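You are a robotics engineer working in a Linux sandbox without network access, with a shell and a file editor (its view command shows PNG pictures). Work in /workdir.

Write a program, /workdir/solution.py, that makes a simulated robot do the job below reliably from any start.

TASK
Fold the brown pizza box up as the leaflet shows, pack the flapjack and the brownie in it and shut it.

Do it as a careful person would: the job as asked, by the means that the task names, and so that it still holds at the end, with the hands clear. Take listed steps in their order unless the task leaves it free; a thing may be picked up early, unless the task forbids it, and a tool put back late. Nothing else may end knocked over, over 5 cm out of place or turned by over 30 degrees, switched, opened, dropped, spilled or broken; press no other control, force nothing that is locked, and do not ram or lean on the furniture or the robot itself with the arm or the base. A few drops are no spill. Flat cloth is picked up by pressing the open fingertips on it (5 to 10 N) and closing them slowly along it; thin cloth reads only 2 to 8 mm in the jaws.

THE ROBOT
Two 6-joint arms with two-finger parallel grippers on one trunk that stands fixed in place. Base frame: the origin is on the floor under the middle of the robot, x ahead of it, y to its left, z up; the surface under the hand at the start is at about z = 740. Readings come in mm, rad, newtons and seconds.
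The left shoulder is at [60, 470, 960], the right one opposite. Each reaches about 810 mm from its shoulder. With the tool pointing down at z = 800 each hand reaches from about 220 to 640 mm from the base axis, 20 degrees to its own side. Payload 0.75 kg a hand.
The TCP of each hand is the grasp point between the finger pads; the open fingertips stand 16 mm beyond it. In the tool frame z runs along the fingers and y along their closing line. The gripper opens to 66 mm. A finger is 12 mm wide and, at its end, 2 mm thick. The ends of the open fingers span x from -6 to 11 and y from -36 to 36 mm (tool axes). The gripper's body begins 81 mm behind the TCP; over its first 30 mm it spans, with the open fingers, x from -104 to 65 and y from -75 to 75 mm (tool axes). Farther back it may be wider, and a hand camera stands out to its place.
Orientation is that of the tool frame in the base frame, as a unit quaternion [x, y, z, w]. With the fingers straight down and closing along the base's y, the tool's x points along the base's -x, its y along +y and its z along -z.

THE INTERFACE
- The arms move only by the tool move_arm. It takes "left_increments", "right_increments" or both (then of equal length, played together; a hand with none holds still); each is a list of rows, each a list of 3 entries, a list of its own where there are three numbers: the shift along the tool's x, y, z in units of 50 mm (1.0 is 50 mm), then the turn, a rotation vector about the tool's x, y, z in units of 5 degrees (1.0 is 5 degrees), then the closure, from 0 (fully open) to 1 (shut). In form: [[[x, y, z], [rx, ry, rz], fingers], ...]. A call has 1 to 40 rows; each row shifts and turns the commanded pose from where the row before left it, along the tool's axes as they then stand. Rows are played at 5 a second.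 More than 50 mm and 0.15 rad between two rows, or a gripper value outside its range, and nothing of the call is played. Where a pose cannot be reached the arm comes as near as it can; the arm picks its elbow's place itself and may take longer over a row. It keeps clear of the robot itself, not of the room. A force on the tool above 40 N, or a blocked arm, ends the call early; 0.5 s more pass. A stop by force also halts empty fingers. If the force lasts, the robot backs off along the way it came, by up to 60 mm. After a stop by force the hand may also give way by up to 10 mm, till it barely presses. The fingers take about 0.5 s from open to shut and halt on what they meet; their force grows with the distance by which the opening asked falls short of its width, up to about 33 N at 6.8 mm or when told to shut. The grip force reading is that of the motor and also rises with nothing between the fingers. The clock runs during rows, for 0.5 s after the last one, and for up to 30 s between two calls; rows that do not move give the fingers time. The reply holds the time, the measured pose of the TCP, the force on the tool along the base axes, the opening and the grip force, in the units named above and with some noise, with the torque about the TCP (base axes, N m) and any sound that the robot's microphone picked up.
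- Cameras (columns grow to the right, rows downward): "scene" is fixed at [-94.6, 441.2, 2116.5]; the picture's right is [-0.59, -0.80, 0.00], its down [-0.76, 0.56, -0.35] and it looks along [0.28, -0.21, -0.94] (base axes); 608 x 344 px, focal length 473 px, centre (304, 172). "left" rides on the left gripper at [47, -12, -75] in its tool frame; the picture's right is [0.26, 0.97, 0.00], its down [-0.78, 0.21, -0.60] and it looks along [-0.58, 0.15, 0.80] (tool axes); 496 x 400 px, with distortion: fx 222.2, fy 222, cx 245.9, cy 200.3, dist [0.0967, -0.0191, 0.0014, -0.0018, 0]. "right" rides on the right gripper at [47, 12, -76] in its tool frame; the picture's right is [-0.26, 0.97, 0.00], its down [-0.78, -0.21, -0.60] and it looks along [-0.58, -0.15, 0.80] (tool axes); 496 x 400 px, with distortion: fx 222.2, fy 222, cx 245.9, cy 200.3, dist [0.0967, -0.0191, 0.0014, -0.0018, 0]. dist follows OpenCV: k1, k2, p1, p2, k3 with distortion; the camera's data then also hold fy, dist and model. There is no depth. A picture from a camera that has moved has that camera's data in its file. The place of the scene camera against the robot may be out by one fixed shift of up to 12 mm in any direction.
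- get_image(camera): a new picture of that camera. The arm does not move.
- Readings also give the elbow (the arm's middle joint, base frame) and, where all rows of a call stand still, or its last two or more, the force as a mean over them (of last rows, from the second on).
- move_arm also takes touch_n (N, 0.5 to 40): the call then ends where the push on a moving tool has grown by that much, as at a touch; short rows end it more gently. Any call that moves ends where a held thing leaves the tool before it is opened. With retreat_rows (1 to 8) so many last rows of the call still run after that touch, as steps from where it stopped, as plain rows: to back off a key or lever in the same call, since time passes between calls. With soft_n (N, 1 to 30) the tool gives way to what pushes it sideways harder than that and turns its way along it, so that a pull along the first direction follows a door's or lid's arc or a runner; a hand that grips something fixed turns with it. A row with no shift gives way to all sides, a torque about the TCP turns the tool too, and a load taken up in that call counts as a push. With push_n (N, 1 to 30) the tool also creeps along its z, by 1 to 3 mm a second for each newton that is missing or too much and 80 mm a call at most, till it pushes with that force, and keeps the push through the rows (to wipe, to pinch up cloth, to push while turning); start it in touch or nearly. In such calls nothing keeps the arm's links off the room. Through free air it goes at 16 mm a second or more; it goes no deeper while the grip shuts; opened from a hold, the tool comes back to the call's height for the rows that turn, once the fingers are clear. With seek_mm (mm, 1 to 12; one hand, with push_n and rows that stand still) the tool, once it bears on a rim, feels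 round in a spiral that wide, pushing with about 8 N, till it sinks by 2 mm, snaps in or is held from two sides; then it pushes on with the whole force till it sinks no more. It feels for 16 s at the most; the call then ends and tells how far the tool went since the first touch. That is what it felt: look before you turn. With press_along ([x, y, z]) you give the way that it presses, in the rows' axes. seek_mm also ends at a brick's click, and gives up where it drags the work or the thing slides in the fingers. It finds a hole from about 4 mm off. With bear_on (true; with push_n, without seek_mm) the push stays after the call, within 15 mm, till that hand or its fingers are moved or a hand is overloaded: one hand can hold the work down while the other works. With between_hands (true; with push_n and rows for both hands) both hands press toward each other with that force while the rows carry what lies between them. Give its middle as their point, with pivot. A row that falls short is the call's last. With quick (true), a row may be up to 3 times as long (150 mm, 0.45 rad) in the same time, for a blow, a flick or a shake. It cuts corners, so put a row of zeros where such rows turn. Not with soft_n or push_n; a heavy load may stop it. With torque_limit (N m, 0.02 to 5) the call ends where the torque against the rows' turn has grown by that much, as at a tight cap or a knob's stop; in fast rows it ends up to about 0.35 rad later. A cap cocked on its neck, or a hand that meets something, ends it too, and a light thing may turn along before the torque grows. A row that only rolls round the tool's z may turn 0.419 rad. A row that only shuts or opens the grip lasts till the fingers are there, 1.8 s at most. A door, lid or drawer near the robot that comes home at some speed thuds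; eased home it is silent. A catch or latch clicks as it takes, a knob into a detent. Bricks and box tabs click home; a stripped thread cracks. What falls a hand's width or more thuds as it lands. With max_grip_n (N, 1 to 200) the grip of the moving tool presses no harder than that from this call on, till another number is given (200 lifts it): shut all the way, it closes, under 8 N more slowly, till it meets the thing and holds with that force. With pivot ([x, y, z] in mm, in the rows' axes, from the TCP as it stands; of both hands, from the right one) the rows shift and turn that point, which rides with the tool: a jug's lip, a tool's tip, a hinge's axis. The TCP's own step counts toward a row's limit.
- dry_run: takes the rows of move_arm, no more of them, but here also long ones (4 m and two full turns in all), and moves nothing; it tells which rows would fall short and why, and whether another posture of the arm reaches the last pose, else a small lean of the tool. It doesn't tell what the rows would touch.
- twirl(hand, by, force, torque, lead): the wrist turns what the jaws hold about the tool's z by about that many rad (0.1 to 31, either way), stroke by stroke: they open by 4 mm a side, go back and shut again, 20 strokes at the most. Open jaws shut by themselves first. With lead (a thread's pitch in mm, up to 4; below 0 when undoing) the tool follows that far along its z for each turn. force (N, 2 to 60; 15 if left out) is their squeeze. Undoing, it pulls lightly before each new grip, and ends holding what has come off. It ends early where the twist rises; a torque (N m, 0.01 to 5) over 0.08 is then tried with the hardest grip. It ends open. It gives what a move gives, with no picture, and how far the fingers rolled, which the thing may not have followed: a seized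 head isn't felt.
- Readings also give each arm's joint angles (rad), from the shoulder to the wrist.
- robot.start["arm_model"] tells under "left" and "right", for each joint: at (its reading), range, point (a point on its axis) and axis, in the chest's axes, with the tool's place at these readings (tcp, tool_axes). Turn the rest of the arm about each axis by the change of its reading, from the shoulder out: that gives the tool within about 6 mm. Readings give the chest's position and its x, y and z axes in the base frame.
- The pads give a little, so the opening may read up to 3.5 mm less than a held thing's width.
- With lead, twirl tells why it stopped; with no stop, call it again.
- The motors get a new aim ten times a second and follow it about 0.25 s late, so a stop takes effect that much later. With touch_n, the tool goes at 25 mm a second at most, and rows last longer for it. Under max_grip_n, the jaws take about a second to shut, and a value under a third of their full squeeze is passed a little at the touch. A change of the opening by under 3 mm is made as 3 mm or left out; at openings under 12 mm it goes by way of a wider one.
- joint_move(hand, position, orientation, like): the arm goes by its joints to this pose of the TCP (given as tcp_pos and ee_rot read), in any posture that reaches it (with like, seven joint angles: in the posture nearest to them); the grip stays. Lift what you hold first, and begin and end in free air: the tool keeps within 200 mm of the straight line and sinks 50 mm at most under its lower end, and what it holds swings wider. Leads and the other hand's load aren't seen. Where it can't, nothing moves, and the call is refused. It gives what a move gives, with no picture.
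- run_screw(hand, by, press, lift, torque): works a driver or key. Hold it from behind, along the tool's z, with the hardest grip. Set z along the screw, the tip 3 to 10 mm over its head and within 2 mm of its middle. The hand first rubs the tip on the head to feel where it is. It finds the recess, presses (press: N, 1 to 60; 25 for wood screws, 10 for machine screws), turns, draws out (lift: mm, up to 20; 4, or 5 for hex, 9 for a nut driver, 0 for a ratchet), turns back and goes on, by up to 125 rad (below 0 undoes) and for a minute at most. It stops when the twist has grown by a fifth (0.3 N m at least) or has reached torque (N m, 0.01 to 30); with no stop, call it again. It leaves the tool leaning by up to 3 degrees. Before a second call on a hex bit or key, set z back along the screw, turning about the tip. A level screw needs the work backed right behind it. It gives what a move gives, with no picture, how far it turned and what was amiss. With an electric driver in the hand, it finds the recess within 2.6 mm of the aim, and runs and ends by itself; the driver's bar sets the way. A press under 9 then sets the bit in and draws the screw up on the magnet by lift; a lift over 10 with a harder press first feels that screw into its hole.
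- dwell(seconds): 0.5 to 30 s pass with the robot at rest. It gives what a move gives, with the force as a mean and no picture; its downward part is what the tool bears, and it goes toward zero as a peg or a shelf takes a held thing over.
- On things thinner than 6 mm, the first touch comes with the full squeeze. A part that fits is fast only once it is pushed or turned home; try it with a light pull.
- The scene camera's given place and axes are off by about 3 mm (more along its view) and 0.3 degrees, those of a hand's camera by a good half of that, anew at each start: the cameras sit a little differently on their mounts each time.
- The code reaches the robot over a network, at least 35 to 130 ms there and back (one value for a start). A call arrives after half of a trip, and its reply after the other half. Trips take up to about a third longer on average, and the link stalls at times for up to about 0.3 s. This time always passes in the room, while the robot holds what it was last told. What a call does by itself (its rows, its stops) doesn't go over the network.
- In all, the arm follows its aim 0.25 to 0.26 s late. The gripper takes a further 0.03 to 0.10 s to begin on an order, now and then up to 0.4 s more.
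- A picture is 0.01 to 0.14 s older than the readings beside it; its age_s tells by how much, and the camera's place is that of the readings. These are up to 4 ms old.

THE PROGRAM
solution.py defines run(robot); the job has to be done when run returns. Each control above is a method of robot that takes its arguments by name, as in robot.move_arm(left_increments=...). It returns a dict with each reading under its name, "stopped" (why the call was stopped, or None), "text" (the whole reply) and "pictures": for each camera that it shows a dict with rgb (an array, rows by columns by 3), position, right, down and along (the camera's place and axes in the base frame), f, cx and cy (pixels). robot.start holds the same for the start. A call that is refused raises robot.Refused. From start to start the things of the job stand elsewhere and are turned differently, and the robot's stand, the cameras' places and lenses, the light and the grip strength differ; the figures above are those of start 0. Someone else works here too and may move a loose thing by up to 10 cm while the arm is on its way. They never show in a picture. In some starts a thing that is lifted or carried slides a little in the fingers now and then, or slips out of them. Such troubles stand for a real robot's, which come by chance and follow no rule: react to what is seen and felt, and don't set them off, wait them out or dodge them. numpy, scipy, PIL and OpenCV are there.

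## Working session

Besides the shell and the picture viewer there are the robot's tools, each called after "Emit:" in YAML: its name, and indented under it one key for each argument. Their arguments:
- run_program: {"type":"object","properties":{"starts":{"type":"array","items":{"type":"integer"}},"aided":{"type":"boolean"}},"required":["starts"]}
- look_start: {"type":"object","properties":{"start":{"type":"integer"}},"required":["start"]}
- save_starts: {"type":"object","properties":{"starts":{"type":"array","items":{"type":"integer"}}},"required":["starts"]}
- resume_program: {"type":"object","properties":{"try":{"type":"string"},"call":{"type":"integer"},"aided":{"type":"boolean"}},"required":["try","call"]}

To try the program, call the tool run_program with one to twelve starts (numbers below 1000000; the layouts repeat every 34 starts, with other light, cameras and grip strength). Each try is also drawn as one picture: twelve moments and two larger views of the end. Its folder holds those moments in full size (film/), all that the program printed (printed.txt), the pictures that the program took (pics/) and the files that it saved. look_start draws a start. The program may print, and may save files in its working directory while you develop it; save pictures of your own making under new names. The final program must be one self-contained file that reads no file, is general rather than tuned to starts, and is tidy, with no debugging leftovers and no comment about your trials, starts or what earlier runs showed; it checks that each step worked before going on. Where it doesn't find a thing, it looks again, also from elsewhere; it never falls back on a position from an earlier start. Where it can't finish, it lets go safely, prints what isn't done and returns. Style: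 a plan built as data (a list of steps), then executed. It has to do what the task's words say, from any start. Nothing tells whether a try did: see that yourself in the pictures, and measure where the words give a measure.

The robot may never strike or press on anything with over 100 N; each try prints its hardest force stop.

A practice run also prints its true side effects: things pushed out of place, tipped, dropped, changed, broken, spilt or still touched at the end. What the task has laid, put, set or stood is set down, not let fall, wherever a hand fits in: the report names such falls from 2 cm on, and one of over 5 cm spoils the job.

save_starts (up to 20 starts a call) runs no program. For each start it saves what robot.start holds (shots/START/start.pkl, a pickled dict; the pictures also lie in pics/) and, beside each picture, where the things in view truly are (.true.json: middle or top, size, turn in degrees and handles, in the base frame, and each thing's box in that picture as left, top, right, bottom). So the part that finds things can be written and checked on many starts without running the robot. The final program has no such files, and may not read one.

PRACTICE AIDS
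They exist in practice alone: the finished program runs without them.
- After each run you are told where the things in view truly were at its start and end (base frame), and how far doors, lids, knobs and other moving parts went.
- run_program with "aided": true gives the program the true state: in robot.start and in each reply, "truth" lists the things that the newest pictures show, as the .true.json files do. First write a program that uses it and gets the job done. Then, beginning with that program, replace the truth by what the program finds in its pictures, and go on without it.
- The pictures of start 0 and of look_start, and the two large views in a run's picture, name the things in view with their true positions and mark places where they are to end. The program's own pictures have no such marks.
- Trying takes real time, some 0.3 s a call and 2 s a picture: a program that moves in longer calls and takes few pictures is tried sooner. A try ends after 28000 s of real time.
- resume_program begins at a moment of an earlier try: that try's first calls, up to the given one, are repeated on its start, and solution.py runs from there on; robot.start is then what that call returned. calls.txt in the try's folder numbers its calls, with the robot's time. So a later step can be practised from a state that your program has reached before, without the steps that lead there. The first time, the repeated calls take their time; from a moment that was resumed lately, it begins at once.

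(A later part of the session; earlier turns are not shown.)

```bash
cd /workdir && ls && ls src dev && md5sum solution.py dev/solution_112.py && tail -30 solution.py && ps aux --sort=-%cpu | head -5
```

```text
dev
log.txt
pics
py
runs
shots
solution.py
src
start0
dev:
arm.py
b.sh
base.py
carry.py
dbgpark.py
e_flick.py
ends.py
exp.py
flatfit.py
flick2.py
flicks.py
go.py
inject.py
inject2.py
inject3.py
kin.py
land.py
landall.sh
lg.sh
lib.py
mk.sh
mock.py
mock_extra.py
mockall.sh
mont.py
off.py
ops0.py
reachtest.py
recal.py
rooms.pkl
sm.sh
solution_079.py
solution_083.py
solution_099.py
solution_103.py
solution_112.py
st.py
stress.py
stressall.sh
sub.py
swerve.py
tail.py
util.py

src:
a_geometry.py
b_arm.py
c_box.py
d_vision.py
e_rig.py
f_roles.py
g_steps.py
h_plan.py
i_look.py
j_move.py
k_bars.py
l_run.py
a531dc1427e4e1e44c5efc8f0e8134fc  solution.py
69e665bb0b05bcbdcfe8aba12a8800bb  dev/solution_112.py
STATE='gASVyRsAAAAAAAB9lCiMBWNhbGxzlE2pAYwEYXJtc5RdlCh9lCiMBG5hbWWUjARsZWZ0lIwEc2lkZZRLAYwIc2hvdWxkZXKUjBZudW1weS5fY29yZS5tdWx0aWFycmF5lIwMX3JlY29uc3RydWN0lJOUjAVudW1weZSMB25kYXJyYXmUk5RLAIWUQwFilIeUUpQoSwFLA4WUaAyMBWR0eXBllJOUjAJmOJSJiIeUUpQoSwOMATyUTk5OSv////9K/////0sAdJRiiUMYAAAAAAAATkAAAAAAAGB9QAAAAAAAAI5AlHSUYowFdXBwZXKUaAmMBnNjYWxhcpSTlGgVjAJmOJSJiIeUUpQoSwNoGU5OTkr/////Sv////9LAHSUYkMIk69wl9kcc0CUhpRSlIwEZm9yZZRoH2giQwhd2K9y/cByQJSGlFKUjARiZW5klGgfaCJDCEO0GNcydSZAlIaUUpSMBGhhbmSUaAtoDksAhZRoEIeUUpQoSwFLBEsEhpRoGIlDgAAAAAAAAPA/AAAAAAAAAAAAAAAAAAAAAAAAAAAAABRAAAAAAAAAAAAAAAAAAADwPwAAAAAAAAAAAAAAAAAAAAAAAAAAAAAAAAAAAAAAAAAAAAAAAAAA8D8MAzRDNfhqQAAAAAAAAAAAAAAAAAAAAAAAAAAAAAAAAAAAAAAAAPA/lHSUYowGb2Zmc2V0lGgLaA5LAIWUaBCHlFKUKEsBSwaFlGgYiUMwNQV3BC2J979t8mvbxnepv6urp/jHyNu/C9vNmWiVG0AdDY9Cz8rUP57uJXOBgfI/lHSUYowEc2VhdJRoC2gOSwCFlGgQh5RSlChLAUsESwSGlGgYiUOAAOgs9Pf/7z+arSIiCuLzPqMOO+0ssWY/QEZW3tpSC8CarSIiCuLzPk5r8Xc7/+8/vD3eZokJjL+Amij2I2IjQKMOO+0ssWa/vD3eZokJjD9OUx5sM//vP4A1lljlghfAAAAAAAAAAAAAAAAAAAAAAAAAAAAAAAAAAAAAAAAA8D+UdJRijARsZWFulGgLaA5LAIWUaBCHlFKUKEsBSwaFlGgYiUMwAAAAAAAAAAAAAAAAAAAAAAAAAAAAAAAAAAAAAAAAAAAAAAAAAAAAAAAAAAAAAAAAlHSUYowEbG9hZJRoC2gOSwCFlGgQh5RSlChLAUsDhZRoGIlDGAAAAAAAAAAAAAAAAAAAAAAAAAAAAAAAAJR0lGKMBWJhbGtzlF2UjAhyZWFkX3RpcJRoC2gOSwCFlGgQh5RSlChLAUsESwSGlGgYiUOABld72kv+778lfU5Eh99wPzi+ogPbc5S/KhbQfhqeekB6ExWNz8dvP7TSVkBY/+8/yW5IPYuniD+4RhD9+zlvQGSK7MlvgJQ/jRv9Upt9iD8umY2nxf3vv3NGWYdvio5AAAAAAAAAAAAAAAAAAAAAAAAAAAAAAAAAAAAAAAAA8D+UdJRijAF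xlGgLaA5LAIWUaBCHlFKUKEsBSwaFlGgYiUMw2v3p6im0PsDUEe2gfZMvQAiFjd8KclRAryJGzSD/gT+VotPFCvFUQDY112bDeT7AlHSUYowDdGlwlGgLaA5LAIWUaBCHlFKUKEsBSwRLBIaUaBiJQ4AGV3vaS/7vv0p9TkSH33A/gb6iA9tzlL8rFtB+Gp56QKUTFY3Px28/s9JWQFj/7z8lb0g9i6eIP7hGEP37OW9AsIrsyW+AlD/nG/1Sm32IPy6ZjafF/e+/ckZZh2+KjkAAAAAAAAAAAAAAAAAAAAAAAAAAAAAAAAAAAAAAAADwP5R0lGKMBXdpZHRolEdAUHmZmZmZmowFZm9yY2WUaAtoDksAhZRoEIeUUpQoSwFLA4WUaBiJQxiamZmZmZnZPzMzMzMzM9M/mpmZmZmZub+UdJRijANnYXCUR0BQgAAAAAAAjAVtb3VudJRoC2gOSwCFlGgQh5RSlChLAUsESwSGlGgYiUOAfDASXR9Q0D9tDrY2bdTov3Y8FsMEd+K/QGkftSBvRUAZ5OreaPHuP/oOWPehSso//+AuAsdRwz+QWcHhCykmwJsvn7PLF1c/2ZdzsgkW47/1BtVDXK/pPzg9a7ba0lbAAAAAAAAAAAAAAAAAAAAAAAAAAAAAAAAAAAAAAAAA8D+UdJRijAZjYW1lcmGUaAtoDksAhZRoEIeUUpQoSwFLBEsEhpRoGIlDgJ/BVgcMUtA/ttgxI97g6L9BhkXz0GXiv3hCps3iQUdAYoJaACrx7j8cguJIQjnKP19ayg+Yb8M/8+NAXi96JsBW3O8qxEExv6MSCwFPB+O/kMaaKEq66T/JWHY7TdlXwAAAAAAAAAAAAAAAAAAAAAAAAAAAAAAAAAAAAAAAAPA/lHSUYowEZ29hbJRoXowEc2VudJRoC2gOSwCFlGgQh5RSlChLAUsESwSGlGgYiUOAEL/iYNr/77+SiwAnzWVwP0Sm0Tb0P3I/35IdZvcNe0B9sifzTFpwP90Viebo/+8/e0xDnXE3ZL+BTzsZahNvQIBkvRNDSnK/h6ku8QsSZL+1SDjM5P/vv5WVHMPuX49AAAAAAAAAAAAAAAAAAAAAAAAAAAAAAAAAAAAAAAAA8D+UdJRidX2UKGgFjAVyaWdodJRoB0r/////aAhoC2gOSwCFlGgQh5RSlChLAUsDhZRoGIlDGAAAAAAAAE5AAAAAAABgfcAAAAAAAACOQJR0lGJoHWgfaCJDCGGDm5V7HXNAlIaUUpRoJ2gfaCJDCOoKW9/0v3JAlIaUUpRoK2gfaCJDCGD1Ap/IdyZAlIaUUpRoL2gLaA5LAIWUaBCHlFKUKEsBSwRLBIaUaBiJQ4AAAAAAAADwPwAAAAAAAAAAAAAAAAAAAAAAAAAAAAAUQAAAAAAAAAAAAAAAAAAA8D8AAAAAAAAAAAAAAAAAAAAAAAAAAAAAAAAAAAAAAAAAAAAAAAAAAPA/DwnB0zP4akAAAAAAAAAAAAAAAAAAAAAAAAAAAAAAAAAAAAAAAADwP5R0lGJoNmgLaA5LAIWUaBCHlFKUKEsBSwaFlGgYiUMweuvkKB/O3j9/diRKefurv/4CDFDewtO/hfiliNYI0z+i4BElUx79v4CxrcGHggdAlHSUYmg9aAtoDksAhZRoEIeUUpQoSwFLBEsEhpRoGIlDgP+GZMv//+8/kqY7ZDKFor57MseCKAM9P4B9gOFkVdo/kqY7ZDKFor4dAt96+f/vP8owPrRubWQ/AIJJCPgH8D97MseCKAM9v8owPrRubWS/HIlDRvn/7z8Avy6oot8BwAAAAAAAAAAAAAAAAAAAAAAAAAAAAAAAAAAAAAAAAPA/lHSUYmhEaAtoDksAhZRoEIeUUpQoSwFLBoWUaBiJQzAAAAAAAAAAAAAAAAAAAAAAAAAAAAAAAAAAAAAAAAAAAAAAAAAAAAAAAAAAAAAAAACUdJRiaEtoC2gOSwCFlGgQh5RSlChLAUsDhZRoGIlDGAAAAAAAAAAAAAAAAAAAAAAAAAAAAAAAAJR0lGJoUl2UaFRoC2gOSwCFlGgQh5RSlChLAUsESwSGlGgYiUOAgYGfSEP/77/GPc3QWhB5v+0muVUXc4i/F7rfdPMMdUAE5nmluxR4v2f1G+M2/u8/zjvoQo6DlL9cb4XG/s9UwN38jSD/sYg/BmKoH69wlL9Ndkioxf3vv4ca9PwdMo9AAAAAAAAAAAAAAAAAAAAAAAAAAAAAAAAAAAAAAAAA8D+UdJRiaFtoC2gOSwCFlGgQh5RSlChLAUsGhZRoGIlDMISe+hMl/UpA4h3sKlevOUDFEvz23UJPQAT7nZijOr+/sYOzveVHV0DUXxbbeNBKQJR0lGJoYmgLaA5LAIWUaBCHlFKUKEsBSwR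LBIaUaBiJQ4B/gZ9IQ//vvzU9zdBaEHm/rya5VRdziL8Yut908wx1QEHleaW7FHi/ZfUb4zb+7z+2O+hCjoOUv1Bvhcb+z1TAoPyNIP+xiD/eYagfr3CUv0l2SKjF/e+/hhr0/B0yj0AAAAAAAAAAAAAAAAAAAAAAAAAAAAAAAAAAAAAAAADwP5R0lGJoaUdAUHmZmZmZmmhqaAtoDksAhZRoEIeUUpQoSwFLA4WUaBiJQxiamZmZmZnJvzMzMzMzM+O/mpmZmZmZub+UdJRiaHFHQFCAAAAAAABocmgLaA5LAIWUaBCHlFKUKEsBSwRLBIaUaBiJQ4Bvv1Mf2HvQv26BRol20+i/Of5RgJlu4r/opJ6Oi3hFQO7zEU6f6+4/QiXH3zRuyr8o7nPigbTDvxD2o6rrHidAONCs4ENBQD8gzVtdOBTjv28hFTi4sOk/OJpO0rEEV8AAAAAAAAAAAAAAAAAAAAAAAAAAAAAAAAAAAAAAAADwP5R0lGJoeWgLaA5LAIWUaBCHlFKUKEsBSwRLBIaUaBiJQ4BP82eN+nvQvw1cBdx21ei/z/xtct9r4r+pbvqK8rpEQPIn3wma6+4/Pme6Pb9nyr/RUEHvrL3Dv5MhIsU0fidAPiY6GrKSTj9oADecLBLjv/n2vj48suk/0gU9g0ZzVsAAAAAAAAAAAAAAAAAAAAAAAAAAAAAAAAAAAAAAAADwP5R0lGJogGjAaIFoC2gOSwCFlGgQh5RSlChLAUsESwSGlGgYiUOAIPAp9rD/77/xqXLtp4B4vy0NAXC6xXk/RaAqWE5odUDQu24Ej194vweXT2nA/+8/Iz8pyEuTdD/wBU+tGYxUwPZRWp0J5Xm/s8cpctZrdD9+MrwGvP/vv6z2K5koDJBAAAAAAAAAAAAAAAAAAAAAAAAAAAAAAAAAAAAAAAAA8D+UdJRidWWMB2xlYWZsZXSUaAtoDksAhZRoEIeUUpQoSwFLBEsEhpRoGIlDgAAAAAAAAPA/AAAAAAAAAAAAAAAAAAAAAAAAAAAAQIRAAAAAAAAAAAAAAAAAAADwPwAAAAAAAAAAAAAAAACAc0AAAAAAAAAAAAAAAAAAAAAAAAAAAAAA8D8AAAAAACCHQAAAAAAAAAAAAAAAAAAAAAAAAAAAAAAAAAAAAAAAAPA/lHSUYowDYm94lH2UKIwFc2hhcGWUiIwFc3RhdGWUaAtoDksAhZRoEIeUUpQoSwFLEoWUaCKJQ5Beyhz+hNR4QK+4qEQrt/C/vUhCB/LtKcBu1pTXI9ajvjwU4sM9zFZA1FU09rx+U0AAAAAAAMBYQME2CWHIVzpAsIBQMfYJm75ZEn7rg+JOQFI9fMQrwVZA6JymFYnZV0AecsZdjQhWQCiJ039hdVVAh9jYWfOPVkBddl6fWj5XQAAAAAAAAFZAfiGzl0SIVUCUdJRijANjb3aUaAtoDksAhZRoEIeUUpQoSwFLEksShpRoIolCIAoAAFrAP8+t8/4/mynIwin0xj/7KVoeMsKCvwC9YOiEc8C+astRlkcktL8dwhbJukaTvwAAAAAAAAAAu/juvfCUtr9bYL1WTkYWPqtdbht2/8c/snl0YTA+uj/xzwQbgpjEP/dyOfPZATs/GXN33TVGwr+hVfsnMsW8vzPZh9FdyIS/AAAAAAAAAAA+PTPcsOqgvwAmyMIp9MY/q8n+CH9uAUCf/nxbgcRzv3G9R9xHpaQ+nlGgQKb1yb/mBcIdOydxPwAAAAAAAAAAoBiwI6FStz+sHOzXDpQvvrJsrftzgLK/RvPP4au2pD/3UC2Eo0awv1exZ1XgFLY/xlbCbnK4yr9Pt8zHGVCgPzcMBQLStW8/AAAAAAAAAACe0Nun94bOvx83Wh4ywoK/IxF9W4HEc7+iI+rldWmiP10+GS4CaGW+d9PMaMEHWz/xKZe/mlxVvwAAAAAAAAAAvGgb0woZmj8hQnZv+IZGvjHwHhhmRHS/iwLwbqIiZz99z2Q6trt6v37GY84x+GE/DBT3A9mxeb+foW3SIU2Hv2WsqXQilV0/AAAAAAAAAABIPTW+Jf+KP5+9YOiEc8C+t7xH3EelpD7LQRkuAmhlviR/vQ3uxrA+dBJDrgeMbT5ePi8pog5xvgAAAAAAAAAAh3DkOWkdp77zOaS4qDxjvf16AiQ8VLQ+085Al4tEUT4zjtqZwCqePv1vERorsHq+rfAvC5E6bb5jIRWTZhCPPvY5BJCJlXS+AAAAAAAAAACq0BS6zleCPrLLUZZHJLS/c1OgQKb1yb95ycxowQdbP38OQ64HjG0+cxQEe+x30D8A5EFvJCG8vwAAAAAAAAAAhvNFNVXlir8D1mcy/55bPtPW3z0uw4k/aKFVZYQriz+Rz5qGNDGDP9jjvCLkGqi/gOV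JjQJ70T8l0HjqcqK2P0NLK0SUFVA/AAAAAAAAAADh5u0k75vQP0DBFsm6RpO/AiDCHTsncT/9Kpe/mlxVvxg+LymiDnG+DORBbyQhvL+AAlfuis0gQAAAAAAAAAAAImZreazgbD/BSytjlcI6vmAwyxS03YW/ShiTZvT2f7/iPuXv9YxUvzTiRGzESGQ/5v5XXbwDeb/bJq6txDGFP/7kBk+USyq/AAAAAAAAAADaRKr5U+6MvwAAAAAAAAAAAAAAAAAAAAAAAAAAAAAAAAAAAAAAAAAAAAAAAAAAAAAAAAAAAAAAAAAAAAAAACJAAAAAAAAAAAAAAAAAAAAAAAAAAAAAAAAAAAAAAAAAAAAAAAAAAAAAAAAAAAAAAAAAAAAAAAAAAAAAAAAAAAAAAAAAAAAAAAAAAAAAAAAAAAAAAAAAAAAAAPf57r3wlLa/MhWwI6FStz/eaBvTChmaPxFw5DlpHae+C/BFNVXlir+8ZGt5rOBsPwAAAAAAAAAAtuQSzGAa1T+YmOJm8F2qvlfxcAhg8MK/vCRmwfUhqr+ritNfP0m7P+jxa+jAClc/KE2b+FCllr9+tz2WvMtzP1eAM3kf4Hu/AAAAAAAAAABwN0vEgZyMP6f7vFZORhY+T1Hs1w6UL75dQnZv+IZGvv85pLioPGO99NZnMv+eWz4ATCtjlcI6vgAAAAAAAAAAn5jiZvBdqr4UoN9E98awPtpvy5Us44K+CYLEZuwsdT7iHPAYijZqvkUAFAk8MT6+n3y/5YNDWj6tcedOd5Jzvjt21s9aPFQ+AAAAAAAAAADUk9H/QbFePptebht2/8c/vmet+3OAsr/c8x4YZkR0v3Z6AiQ8VLQ+4tLfPS7DiT8zMMsUtN2FvwAAAAAAAAAAQvFwCGDwwr+DcMuVLOOCvutd+WeALPg/bbYioFb9xT9wwxqZfC29P+Y/mMqi6og/GVbe4F3kmr//uGEylIWwv8yEJeqA9Jg/AAAAAAAAAAD82eIDfglkP8B4dGEwPro/XO7P4au2pD9tA/BuoiJnPyXRQJeLRFE+L6RVZYQriz8qGZNm9PZ/vwAAAAAAAAAAtSRmwfUhqr/TgcRm7Cx1Po62IqBW/cU/mHwoFaWvxj9TaCacFLarPwnQLpibyJM/Hkd8UbXLmb8Kw7HcE1mwv98+kXZTrlQ/AAAAAAAAAACgm0IguyefP1nQBBuCmMQ/klIthKNGsL/OzmQ6trt6v32O2pnAKp4+48+ahjQxgz81PeXv9YxUvwAAAAAAAAAAb4rTXz9Juz8DHfAYijZqvsLDGpl8Lb0/FGgmnBS2qz+qykzrs0DSP1D/GJo4cXq/cSGVzAY5ZD8It4DrpNqiv56GSlrJkJG/AAAAAAAAAAB5mg/48KCTP2UYOfPZATs/27BnVeAUtj/ox2POMfhhP8xvERorsHq+aeO8IuQaqL8s4ERsxEhkPwAAAAAAAAAAD/lr6MAKVz/B/xMJPDE+vic/mMqi6og/a9AumJvIkz+j/RiaOHF6v558EJWqjCFAAFNf1WLGrr+BQSnzza6aP9mWG/438kY/AAAAAAAAAACvk0KtEVKsv0dzd901RsK/j1jCbnK4yr8IF/cD2bF5v+v1LwuROm2+fuVJjQJ70T9U/lddvAN5vwAAAAAAAAAA306b+FCllr+le7/lg0NaPn9U3uBd5Jq/jUh8UbXLmb+aIJXMBjlkP3BTX9Vixq6/QHVpvfrd4z/94/0rlYPAPxYhZvbl0wU/AAAAAAAAAAAVGefIdT/SPwFV+ycyxby/XLHMxxlQoD/BoW3SIU2Hv94fFZNmEI8+edB46nKitj/eJa6txDGFPwAAAAAAAAAAp7U9lrzLcz+ncedOd5Jzvge5YTKUhbC/C8Ox3BNZsL+VtoDrpNqiv/hAKfPNrpo/I+T9K5WDwD+OUzniXErWPznuJsabECY/AAAAAAAAAAD3va+9rZ+hP5Hah9FdyIS/5QQFAtK1bz8nq6l0IpVdP8I5BJCJlXS+SU0rRJQVUD8+5QZPlEsqvwAAAAAAAAAAKIEzeR/ge79FdtbPWjxUPjGFJeqA9Jg/Bz6RdlOuVD+lhkpayZCRv4aVG/438kY/jHRm9uXTBT/w9ybGmxAmP+ffwt4A7yFAAAAAAAAAAABIGfWdEiFqPwAAAAAAAAAAAAAAAAAAAAAAAAAAAAAAAAAAAAAAAAAAAAAAAAAAAAAAAAAAAAAAAAAAAAAAAAAAAAAAAAAAAAAAAAAAAAAAAAAAAAAAAAAAAAAAAAAAAAAAAAAAAAAAAAAAAAAAAAAAAAAAAAAAAAAAAAAAAAAAAAAAAAAAAAAAAAAAAAAAIkAAAAAAAAAAAHo+M9yw6qC/SNLbp/eGzr84PDW+Jf+KPx3QFLrOV4I+2+b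tJO+b0D8YRKr5U+6MvwAAAAAAAAAAezNLxIGcjD87k9H/QbFePgjq4gN+CWQ/HZpCILsnnz/fmQ/48KCTPxSUQq0RUqy/ERnnyHU/0j9Dva+9rZ+hP14Y9Z0SIWo/AAAAAAAAAAA81HyerxPjP5R0lGJ1jARiYXJzlF2UfZQoaOuJaOxoC2gOSwCFlGgQh5RSlChLAUsGhZRoIolDMM8BQxu2jIBAEd0URBE+hUDNYXvqExNOwAAAAAAAAAAAAAAAAAAAAAAAAAAAAAAAAJR0lGJo82gLaA5LAIWUaBCHlFKUKEsBSwZLBoaUaCKJQiABAACN7bWg98awPgAAAAAAAAAAAAAAAAAAAAAAAAAAAAAAAAAAAAAAAAAAAAAAAAAAAAAAAAAAAAAAAI3ttaD3xrA+AAAAAAAAAAAAAAAAAAAAAAAAAAAAAAAAAAAAAAAAAAAAAAAAAAAAAAAAAAAAAAAAje21oPfGsD4AAAAAAAAAAAAAAAAAAAAAAAAAAAAAAAAAAAAAAAAAAAAAAAAAAAAAAAAAAAAAAAAAAAAAAADwPwAAAAAAAAAAAAAAAAAAAAAAAAAAAAAAAAAAAAAAAAAAAAAAAAAAAAAAAAAAAAAAAI3ttaD3xrA+AAAAAAAAAAAAAAAAAAAAAAAAAAAAAAAAAAAAAAAAAAAAAAAAAAAAAAAAAAAAAAAAje21oPfGsD6UdJRijARuYW1llIwHYnJvd25pZZSMBGxvc3SUiYwHcGFya2luZ5RHQBgAAAAAAACMCWhhbmRlZF9vbpSJjAZmYWxsZW6UiXVhaAZLAowDb2xklH2UdS4='

ATTEMPTS = 30
_restore = restore
def restore(d):
    rig, plan = _restore(d)
    for a in rig.arms:
        a.read(P.start); a.goal = a.q; a.gap = OPEN if a.width > 60 else a.width; a.sync(); a.sent = a.command(a.q)
    inspect(rig, [{}])
    return rig, plan
_lay = lay_bar
def lay_bar(rig, arm, bar, grip, target, height):
    if height != 75 or not DROPS: return _lay(rig, arm, bar, grip, target, height)
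    u, v, yaw = DROPS.pop(0)
    spots = np.array([rig.room.box.pose @ shift(m * u, v, 85) @ turn('z', m * yaw + d + a) for d in (0, 12, -12, 25, -25) for m in (1, -1) for a in (0, 180)])
    k = (arm.solve(spots @ grip)[1] > 4).argmax()
    rig.travel_to(arm, spots[k] @ grip, 0, bar, grip)
    log('#### DROP', place_of(inv(rig.room.box.pose) @ spots[k]))
    rig.go(arm, [Way(spots[k] @ grip, OPEN, rest=3), Way(shift(z=50) @ spots[k] @ grip, OPEN)], max_grip_n=FULL_GRIP)
    bar.expect_place(place_of(spots[k]), 30, 30)
    raise Trouble('injected')
def true_bar():
    x = next(x for x in P.truth if x['name'] == 'brownie'); return np.r_[x['centre'], x['yaw'], x['tilt']]
def after_aloft(r, views, room, bar):
    n = len(glob.glob('aloft*.pkl'))
    pickle.dump(dict(views=[(v.lens, v.arm.name, v.arm.width) for v in views], box=room.box.state, true=true_bar()), open(f'aloft{n}.pkl', 'wb'))
    log('   aloft', r, bar.state, 'mid', (bar.pose @ shift(z=8))[:3, 3], 'true', true_bar())
import glob
wrap_fn(None, 'find_aloft', after=after_aloft)
DROPS=[(72,74,45),(0,34,70),(80,-20,75),(-75,80,-40),(40,-80,30)]
USER       PID %CPU %MEM    VSZ   RSS TTY      STAT START   TIME COMMAND
root      3474  0.4  0.0      0     0 ?        I    10:13   1:13 [kdamond.0]
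root         1  0.3  0.3  65484 13224 ?        S<Ll 07:56   1:41 /process_api --firecracker-init --addr 0.0.0.0:2024 --max-ws-buffer-size 32768 --block-local-connections --log-vsock-port 5002 --control-vsock-port 5001 --listen-vsock-port 2024 --tcp-readiness-only --auth-required
root      7073  0.0  0.0      0     0 ?        I    13:55   0:01 [kworker/0:1-virtio_vsock]
```

```bash
cd /workdir && diff -ru /tmp/src_112 src | head -400
```

```text
diff -ru /tmp/src_112/c_box.py src/c_box.py
--- /tmp/src_112/c_box.py	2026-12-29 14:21:26.869630599 +0000
+++ src/c_box.py	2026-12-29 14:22:33.777226705 +0000
@@ -101,9 +101,21 @@
         return with_column(np.vstack(points), self.thickness / 2)
 
 
+class Slab(Shape):
+    """A single panel that may rest on other things. Its state is x, y, yaw, height, pitch and roll."""
+
+    def __init__(self, width, length, thickness):
+        super().__init__({'slab': Panel(both_sides([(width / 2, -length / 2), (width / 2, length / 2)]))}, thickness)
+        self.names = ['height', 'pitch', 'roll']
+
+    def parts(self, state):
+        x, y, yaw, height, pitch, roll = np.moveaxis(state, -1, 0)
+        return (on_table(x, y, yaw) @ shift(z=height) @ turn('x', pitch) @ turn('y', roll))[..., None, :, :]
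+
+
 BOX = Shape(blank_panels(), CARD)
-BAR = Shape({'bar': Panel(both_sides([(26, -62.5), (26, 62.5)]))}, 16.0)
-BAR_ON_EDGE = Shape({'bar': Panel(both_sides([(7.5, -62.5), (7.5, 62.5)]))}, 50.0)      # less its rounded corners
+BAR = Slab(52, 125, 16.0)
+BAR_ON_EDGE = Slab(15, 125, 50.0)      # less its rounded corners
 BAR_BALLS = BAR.balls(BAR.state({})) - [0, 0, TABLE, 0]
 CARRIED_BALLS = np.vstack([BAR_BALLS, BAR_BALLS - abs(BAR_BALLS[:, 1:2]) * [0, 0, .25, 0]])     # an end may droop
 # Weights for the logarithms of red, green and blue, over the table's, and a constant: 1 on that bar, 0 on card.
@@ -149,11 +161,11 @@
 
 
 class Bar(Thing):
-    def __init__(self, name):
+    def __init__(self, name, height=0.0):
         super().__init__(BAR, (400, 0, 0))
+        self.expect_angles({'height': height}, 1)
         self.name = name
         self.lost = True               # it may lie elsewhere
-        self.height = 0.0              # of what it lies on
         self.parking = PARKING
         self.handed_on = False         # it has been laid down for the other arm to take
         self.fallen = False            # it has slipped out of a hand and has not been laid down since
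@@ -164,5 +176,9 @@
         return [BAR, BAR_ON_EDGE] if self.fallen else [BAR]
 
     @property
+    def height(self):
+        return self.angles['height']
+
+    @property
     def pose(self):
-        return shift(z=self.height) @ super().pose
+        return self.shape.parts(self.state)[0]
diff -ru /tmp/src_112/d_vision.py src/d_vision.py
--- /tmp/src_112/d_vision.py	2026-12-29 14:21:26.869745049 +0000
+++ src/d_vision.py	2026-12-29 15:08:51.671876208 +0000
@@ -29,17 +29,18 @@
             cv2.fillConvexPoly(image, cv2.convexHull(self.project(corners, pose).astype(np.int32)), 0)
 
     def of_bar(self, bar, box):
-        """A copy in which this bar is browner than card, and the raised panels of the box are blacked out."""
+        """A copy in which this bar is browner than card. If it lies low, the box's raised panels are blacked out."""
         view, lit = copy(self), self.light > self.dark
         grey = np.percentile(self.brown[lit], 15)
         logs = np.log(cv2.GaussianBlur(self.rgb, (0, 0), 1) + 4)
         *weights, constant = TINTS[bar.name]
         tint = (logs - np.median(logs[lit & (self.brown <= grey + .01)], 0)) @ weights + constant
         view.alike = ndimage.grey_closing(np.minimum(vote(tint, .5, .3), vote(self.brown, grey + .06, .03)), 3)
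-        view.brown = self.brown + .04 * cv2.GaussianBlur(view.alike, (0, 0), .6)
+        smooth, low = cv2.GaussianBlur(view.alike, (0, 0), .6), bar.height <= CARD
+        view.brown = self.brown + .04 * smooth if low else .1 * smooth
         view.light = np.where(self.brown > grey + .08, np.maximum(self.light, self.dark + 1), self.light)
         for outline in BOX.outlines(box.state):
-            if outline[:, 2].max() > TABLE + 20:
+            if low and outline[:, 2].max() > TABLE + 20:
                 view.hide(outline, self.pose)
         view.alike[view.light <= view.dark] = np.nan
         return view
@@ -278,12 +279,12 @@
 
 
 def likeliest_places(views, room, bar):
-    """For each of a bar's shapes, the place on the table where the views show most of it, if they show enough."""
+    """For each of a bar's shapes, the place at its height where the views show most of it, if they show enough."""
     cells = with_column(MAP.reshape(-1, 2), TABLE)
     deep, along, _ = apply(inv(room.leaflet), cells).T
     beyond = (deep > -5) & (abs(along) < LEAFLET_WIDTH / 2 + deep / 3) | (room.support(cells) < -25)
     for shape in bar.shapes:
-        layers = [view.from_above(view.alike, shape.thickness / 2 + 6) for view in views]
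+        layers = [view.from_above(view.alike, max(bar.height, 6) + shape.thickness / 2) for view in views]
         evidence = np.nansum(layers, 0) / np.isfinite(layers).sum(0).clip(1)
         evidence[beyond.reshape(evidence.shape)] = -1
         stencil = footprint_stencil(shape, {}, 16)
@@ -314,6 +315,35 @@
     return not bar.lost
 
 
+def fit_pose(views, state):
+    """A bar's whole state, fitted to the views from a guess; None unless at least two of them show it so."""
+    for spread in ([8, 8, 6, 12, 15, 15], [4, 4, 3, 6, 6, 6]):
+        cov, agreeing = np.diag(np.square(spread, dtype=float)), 0
+        for view in views:
+            fit = fit_outline(view, BAR, state, cov, TIGHT, NARROW)
+            if fit.hits >= 30 and fit.share > .55:
+                state, cov, agreeing = fit.state, fit.cov, agreeing + 1
+    return state if agreeing > 1 else None
+
+
+def find_aloft(views, room, bar):
+    """Look for a bar that rests on the box's walls or on the other bar. Tells whether the views show it so."""
+    def covered(state):
+        return sum(np.nansum(view.alike[view.silhouette(BAR, state, view.pose) > 0]) for view in views)
+
+    levels = [Bar(bar.name, height) for height in (10, 34, 58)]
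+    views = [view.of_bar(levels[0], room.box) for view in views]
+    guesses = [np.r_[place, level.height, tilts] for level in levels for place in likeliest_places(views, room, level)
+               for tilts in grid((-28, 0, 28), (-40, 0, 40))]
+    states = [fit_pose(views, guess) for guess in sorted(guesses, key=covered)[-14:]]
+    best = max((state for state in states if state is not None), key=covered, default=BAR.state({}))
+    box = room.box.balls()
+    borne = apart(box[box[:, 2] > TABLE + 15], BAR.balls(best)).min() < 10 or norm(best[:2] - room.box.state[:2]) < 90
+    if borne and best[3] > 13 and abs(best[4:]).max() < 60:
+        bar.shape, bar.state, bar.lost = BAR, best, False
+    return not bar.lost
+
+
 def calibrate(arms, views, blank):
     """Find joint offsets and camera mounts by which all hand views agree on the flat blank. Tells whether they do."""
     joints, camera, seat = [1, .4, .55, 3, 1.8, 3], [1.3, 1.3, 3, .15, .15, .15], [4.5, 4.5, 1.5, .25, .25]
diff -ru /tmp/src_112/e_rig.py src/e_rig.py
--- /tmp/src_112/e_rig.py	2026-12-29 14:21:26.869646359 +0000
+++ src/e_rig.py	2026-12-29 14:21:26.885568210 +0000
@@ -36,12 +36,12 @@
         return np.minimum(np.minimum(deep - TABLE_FRONT, TABLE_BACK - deep), TABLE_END - abs(along))
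 
     def put(self, bar, place):
-        """Note where a bar lies, and whether that is on the card."""
-        bar.expect_place(place, 4, 2)
+        """Note where a bar lies level, and whether that is on the card."""
         flat = [outline[:, :2].astype(np.float32) for outline in BOX.outlines(self.box.state)
                 if outline[:, 2].max() < TABLE + 12]
-        points = apply(bar.pose, with_column(.8 * bar.shape.border[0], 0))[:, :2]
-        bar.height = CARD * any(cv2.pointPolygonTest(outline, point, False) > 0 for outline in flat for point in points)
+        points = apply(on_table(*place), with_column(.8 * bar.shape.border[0], 0))[:, :2]
+        on_card = any(cv2.pointPolygonTest(outline, point, False) > 0 for outline in flat for point in points)
+        bar.state = bar.shape.state({'height': CARD * on_card}, place)
 
     def loose_balls(self, but=None):
         things = [thing for thing in [self.box] + self.bars if thing not in (None, but)]
diff -ru /tmp/src_112/i_look.py src/i_look.py
--- /tmp/src_112/i_look.py	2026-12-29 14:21:26.870110729 +0000
+++ src/i_look.py	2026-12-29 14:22:33.777363045 +0000
@@ -60,12 +60,24 @@
         room.bars.append(bar)
 
 
+def seek_aloft(rig, bar):
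+    """Look from several sides whether a bar has fallen onto the box, once that has walls. Tells whether it has."""
+    views = []
+    for aside in ASIDE if standing_walls(rig.room.box.angles) else ():
+        with suppress(Trouble):
+            views.append(rig.look_over(rig.room.box.pose[:3, 3], aside))
+    return len(views) > 1 and find_aloft(views, rig.room, bar)
+
+
 def seek_bar(rig, bar):
     """Look for a lost bar where the scene's camera suggests, where it last was, and then along the table.
 
     Only from straight above can one that stands on its edge be told from one that lies flat.
     """
     room = rig.room
+    if bar.fallen and seek_aloft(rig, bar):
+        return
+    room.put(bar, bar.state[:3])
     targets = [np.r_[x, y, TABLE] for x, y, _ in likeliest_places([rig.look().of_bar(bar, room.box)], room, bar)]
     for target in [*targets, bar.pose[:3, 3], *apply(room.leaflet, grid([-230], (-250, 0, -500, 250, 500), [0]))]:
         with suppress(Trouble):
@@ -79,7 +91,7 @@
 def miss_bars(view, room):
     """Note the bars that ought to show in a view and do not."""
     for bar in room.bars:
-        belief = bar.roughly(4, 2)
+        belief = bar.roughly(4, 2, 2)
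         fit = fit_outline(view.of_bar(bar, room.box), bar.shape, belief.state, belief.cov, TIGHT, NARROW)
         bar.lost |= fit.due > 25 and (fit.share < .4 or norm(fit.state[:2] - bar.state[:2]) > 10)
 
diff -ru /tmp/src_112/k_bars.py src/k_bars.py
--- /tmp/src_112/k_bars.py	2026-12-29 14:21:26.870147809 +0000
+++ src/k_bars.py	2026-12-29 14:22:33.777446635 +0000
@@ -310,8 +310,8 @@
         for aside in ASIDE[:2]:
             if bar.lost and not bar.fallen:        # even if it fell into the box, it is to be laid there properly
                 find_bar([rig.look_over(room.box.pose[:3, 3], aside)], room, bar)
-        u, v, _ = apply(inv(room.box.pose) @ bar.pose, with_column(bar.shape.border[0], 0)).T
-        if bar.lost or abs(u).max() > 90 or v.max() > 93 or v.min() < self.front:
+        u, v, z = apply(inv(room.box.pose) @ bar.pose, with_column(bar.shape.border[0], 0)).T
+        if bar.lost or abs(u).max() > 90 or v.max() > 93 or v.min() < self.front or z.max() > 35:
             return False
         room.bars.remove(bar)
         return True
```

Emit:
resume_program:
  try: "113_start184"
  call: 425
  aided: true

```text
start 184: the program ran to its end; ended at 2698 s after 618 calls; force stops 0; side effects: none; picture: runs/116_start184/film.png
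truly, at the start (base frame, mm): brown pizza box middle [433.0, 253.0, 741.0], turned 27.0 degrees; flapjack middle [319.0, -83.0, 748.0], turned 93.0 degrees; brown pizza box inside top [432.0, 255.0, 743.0], turned 27.0 degrees; brownie middle [489.0, -136.0, 748.0], turned -51.0 degrees; brown pizza box right side middle [536.0, 306.0, 741.0], turned to -0.0 degrees (shut 90.0, open 0.0); brown pizza box front wall middle [488.0, 146.0, 741.0], turned to -0.0 degrees (shut 90.0, open 0.0); brown pizza box left side middle [331.0, 201.0, 741.0], turned to 0.0 degrees (shut 90.0, open 0.0); brown pizza box back wall middle [378.0, 360.0, 741.0], turned to -0.0 degrees (shut 90.0, open 0.0); brown pizza box wall top middle [502.0, 118.0, 741.0], turned to -0.0 degrees (shut 90.0, open 0.0); brown pizza box right front ear middle [589.0, 201.0, 741.0], turned to -0.0 degrees (shut 90.0, open 0.0); brown pizza box left front ear middle [384.0, 96.0, 741.0], turned to -0.0 degrees (shut 90.0, open 0.0); brown pizza box right back ear middle [482.0, 410.0, 741.0], turned to 0.0 degrees (shut 90.0, open 0.0); brown pizza box left back ear middle [277.0, 306.0, 741.0], turned to 0.0 degrees (shut 90.0, open 0.0); brown pizza box inner wall middle [517.0, 90.0, 741.0], turned to -0.0 degrees (shut 90.0, open 0.0); leaflet middle [740.0, 298.0, 873.0], turned -90.0 degrees; brown pizza box lid middle [326.0, 463.0, 741.0], turned to 0.0 degrees (shut 90.0, open 0.0)
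truly, at the end (base frame, mm): brown pizza box middle [431.0, 30.0, 741.0], turned -22.0 degrees; flapjack middle [447.0, 63.0, 751.0], turned 66.0 degrees; brown pizza box inside top [432.0, 31.0, 743.0], turned -22.0 degrees; brownie middle [415.0, 3.0, 751.0], turned -113.0 degrees; brown pizza box lid flap middle [543.0, 305.0, 870.0], turned to 62.5 degrees (shut 90.0, open 0.0); brown pizza box left lid wing middle [437.0, 257.0, 829.0], turned to 93.0 degrees (shut 90.0, open 0.0); brown pizza box lid middle [514.0, 233.0, 807.0], turned to -1.0 degrees (shut 90.0, open 0.0)
truly, parts that move: brown pizza box right side turns from 90 (shut) to 0 (open) degrees: -0 at the start, -0 to 91.4 on the way, 90.8 at the end; brown pizza box front wall turns from 90 (shut) to 0 (open) degrees: -0 at the start, -0 to 89.6 on the way, 89.6 at the end; brown pizza box left side turns from 90 (shut) to 0 (open) degrees: 0 at the start, 0 to 90.9 on the way, 90.4 at the end; brown pizza box back wall turns from 90 (shut) to 0 (open) degrees: -0 at the start, -0 to 27.8 on the way, 27.7 at the end; brown pizza box wall top turns from 90 (shut) to 0 (open) degrees: -0 at the start, -0 to 80.8 on the way, 80.8 at the end; brown pizza box right front ear turns from 90 (shut) to 0 (open) degrees: -0 at the start, -0 to 89.6 on the way, 89.6 at the end; brown pizza box left front ear turns from 90 (shut) to 0 (open) degrees: -0 at the start, -0 to 89.6 on the way, 89.6 at the end; brown pizza box right back ear turns from 90 (shut) to 0 (open) degrees: 0 at the start, 0 to 93.1 on the way, 88.6 at the end
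pack the brownie: injected
pack the brownie: the left hand has no bar in it
pack the brownie: a thing is not where it was
pack the brownie: injected
pack the brownie: the left hand has no bar in it
pack the brownie: injected
pack the brownie: injected
pack the brownie: injected
pack the brownie: stopped in row 5 (left hand): the held thing left the tool; the commanded pose is now the measured one
```

```bash
cd /workdir && grep -E "DROP|aloft|find |TROUBLE|took|park" runs/116_start184/log.txt | cut -c1-220 | head -80
```

```text
[438 1255s]   took w47.4 f3.0 bx=537 bz=792
[439 1261s] #### DROP [72. 74. 45.]
[440 1263s]   TROUBLE in perform: injected rb=86 lb=83 x=392 y=-6 fx=403 bx=434 by=48 bz=784 byaw=34 btilt=42
[459 1309s]    aloft True [443.  59.  30.  36.  -6. -46.] mid [438.  56. 782.] true [434.  48. 784.  34.  42.]
[469 1332s]   TROUBLE in check_bar: the left hand has no bar in it x=397 y=-3 yaw=-10 fx=406 fy=33 fyaw=80 by=53 bz=790 byaw=-151 btilt=135
[490 1379s]    aloft True [427.  56.  26.  33.   4.  36.] mid [431.  57. 779.] true [ 427.   49.  783. -153.  146.]
[490 1379s]   cannot-park [427.  56.  26.] False 
[490 1379s]   cannot-park [427.  56.  26.] False 
[490 1379s]   cannot-park [427.  56.  26.] False 
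[490 1379s]   cannot-park [427.  56.  26.] False 
[502 1416s]   TROUBLE in confirm: a thing is not where it was 
[521 1452s]    aloft True [354. 295.  34.  33.   4.  31.] mid [358. 297. 780.] true [ 356.  290.  782. -144.  151.]
[521 1452s]   cannot-park [354. 295.  34.] False 
[543 1508s]    aloft True [472.  81.  14.  31.   5.  26.] mid [476.  81. 778.] true [ 471.   72.  782. -165.  155.]
[543 1508s]   cannot-park [472.  81.  14.] False 
[567 1562s]    aloft True [337.  80.  34.  31.   6.  26.] mid [340.  81. 778.] true [ 336.   74.  782. -144.  156.]
[567 1562s]   cannot-park [337.  80.  34.] False 
[588 1625s]    aloft True [528.  49.  19.  32.   7.  24.] mid [531.  50. 779.] true [ 528.   41.  782. -158.  158.]
[604 1671s]    aloft True [530.  40.  32.  19.  -0.  12.] mid [532.  41. 767.] true [ 528.   31.  767. -148.  180.]
[604 1671s]   cannot-park [530.  40.  32.] False 
[626 1722s]    aloft True [384. 132.  39.  19.  -1.  16.] mid [386. 134. 767.] true [ 383.  127.  767. -141.  180.]
[636 1744s]   took w48.6 f2.5 rb=84 BW=22 y=89 fy=125 bx=381 by=132 bz=803
[643 1757s]   park at [559. 412.  30.] False 
[653 1777s]   took w46.7 f3.4 bx=559 bz=792 btilt=180
[654 1782s] #### DROP [-0. 34. 70.]
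[655 1784s]   TROUBLE in perform: injected bx=369 by=141 bz=767 byaw=-105
[674 1819s]    aloft True [372. 146.  75.  18.   1.  17.] mid [372. 148. 766.] true [ 369.  141.  767. -105.  180.]
[683 1844s]   TROUBLE in check_bar: the left hand has no bar in it rb=87 BW=20 bx=364 by=114
[704 1883s]    aloft True [367. 120.  76.  16.   2.   1.] mid [368. 120. 764.] true [ 364.  114.  767. -105.  180.]
[714 1906s]   took w46.7 f3.2 bx=368 by=118 bz=806
[721 1920s]   park at [382. 531.  90.] False 
[731 1938s]   took w46.4 f3.2 bz=790
[732 1943s] #### DROP [ 80. -20.  75.]
[733 1945s]   TROUBLE in perform: injected fx=358 fy=123 bx=367 by=44 bz=751 byaw=-109
[752 1982s]    aloft False [443.  75.  70.   0.   0.   0.] mid [443.  75. 748.] true [ 367.   44.  751. -109.  180.]
[756 1992s]    find True False [370.  51.  71.] 
[756 1992s]   cannot-park [370.  51.  71.] False 
[756 1992s]   cannot-park [370.  51.  71.] False 
[756 1992s]   cannot-park [370.  51.  71.] False 
[777 2046s]    aloft False [370.  51.  71.   3.   0.   0.] mid [370.  51. 751.] true [ 502.  126.  751. -117.  180.]
[781 2057s]    find True False [504. 136.  63.] 
[781 2057s]   cannot-park [504. 136.  63.] False 
[803 2107s]    aloft False [504. 136.  63.   3.   0.   0.] mid [504. 136. 751.] true [ 301.   71.  751. -108.  180.]
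[807 2116s]    find True False [305.  78.  72.] 
[807 2116s]   cannot-park [305.  78.  72.] False 
[829 2178s]    aloft False [305.  78.  72.   3.   0.   0.] mid [305.  78. 751.] true [ 490.  -18.  751. -116.  180.]
[833 2189s]    find True False [493.  -7.  65.] 
[843 2212s]   took w47.0 f2.8 BW=22 y=22 fy=56 by=-14 bz=786
[851 2226s]   park at [ 354. -128.   60.] False 
[863 2253s]   took w46.7 f4.1 by=-129 bz=781
[865 2266s] #### DROP [-75.  80. -40.]
[866 2268s]   TROUBLE in perform: injected BW=8 bx=411 by=159 bz=754 byaw=83 btilt=172
[885 2317s]    aloft False [433. 129. -52.   0.   0.   0.] mid [433. 129. 748.] true [411. 159. 754.  83. 172.]
[889 2326s]    find True False [414. 167.  84.] 
[901 2354s]   took w47.4 f2.9 BW=1 bz=785 btilt=178
[910 2385s]   park at [404. 560.  90.] False 
[946 2479s]   took w47.4 f2.8 BW=28 x=432 y=30 yaw=-22 fx=448 fy=62 fyaw=67 by=552 bz=788
[947 2486s] #### DROP [-40. -80. -30.]
[948 2488s]   TROUBLE in perform: injected rb=89 bx=373 by=0 byaw=-40 btilt=147
[967 2533s]    aloft True [375.   3. -48.  42. -33. -15.] mid [377.   8. 788.] true [373.   0. 787. -40. 147.]
[977 2557s]   took w47.0 f3.0 bz=829
[985 2571s]   park at [287. 231. -30.] False 
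[995 2591s]   TROUBLE in take_bar: stopped in row 5 (left hand): the held thing left the tool; the commanded pose is now the measured one bx=281 by=229
[1016 2640s]    aloft False [287. 232. -30.   0.   0.   0.] mid [287. 232. 748.] true [281. 229. 748. -31. 180.]
[1020 2647s]    find True False [282. 235. -31.] 
[1030 2667s]   took w47.0 f2.7 bx=279 by=232 bz=789
```

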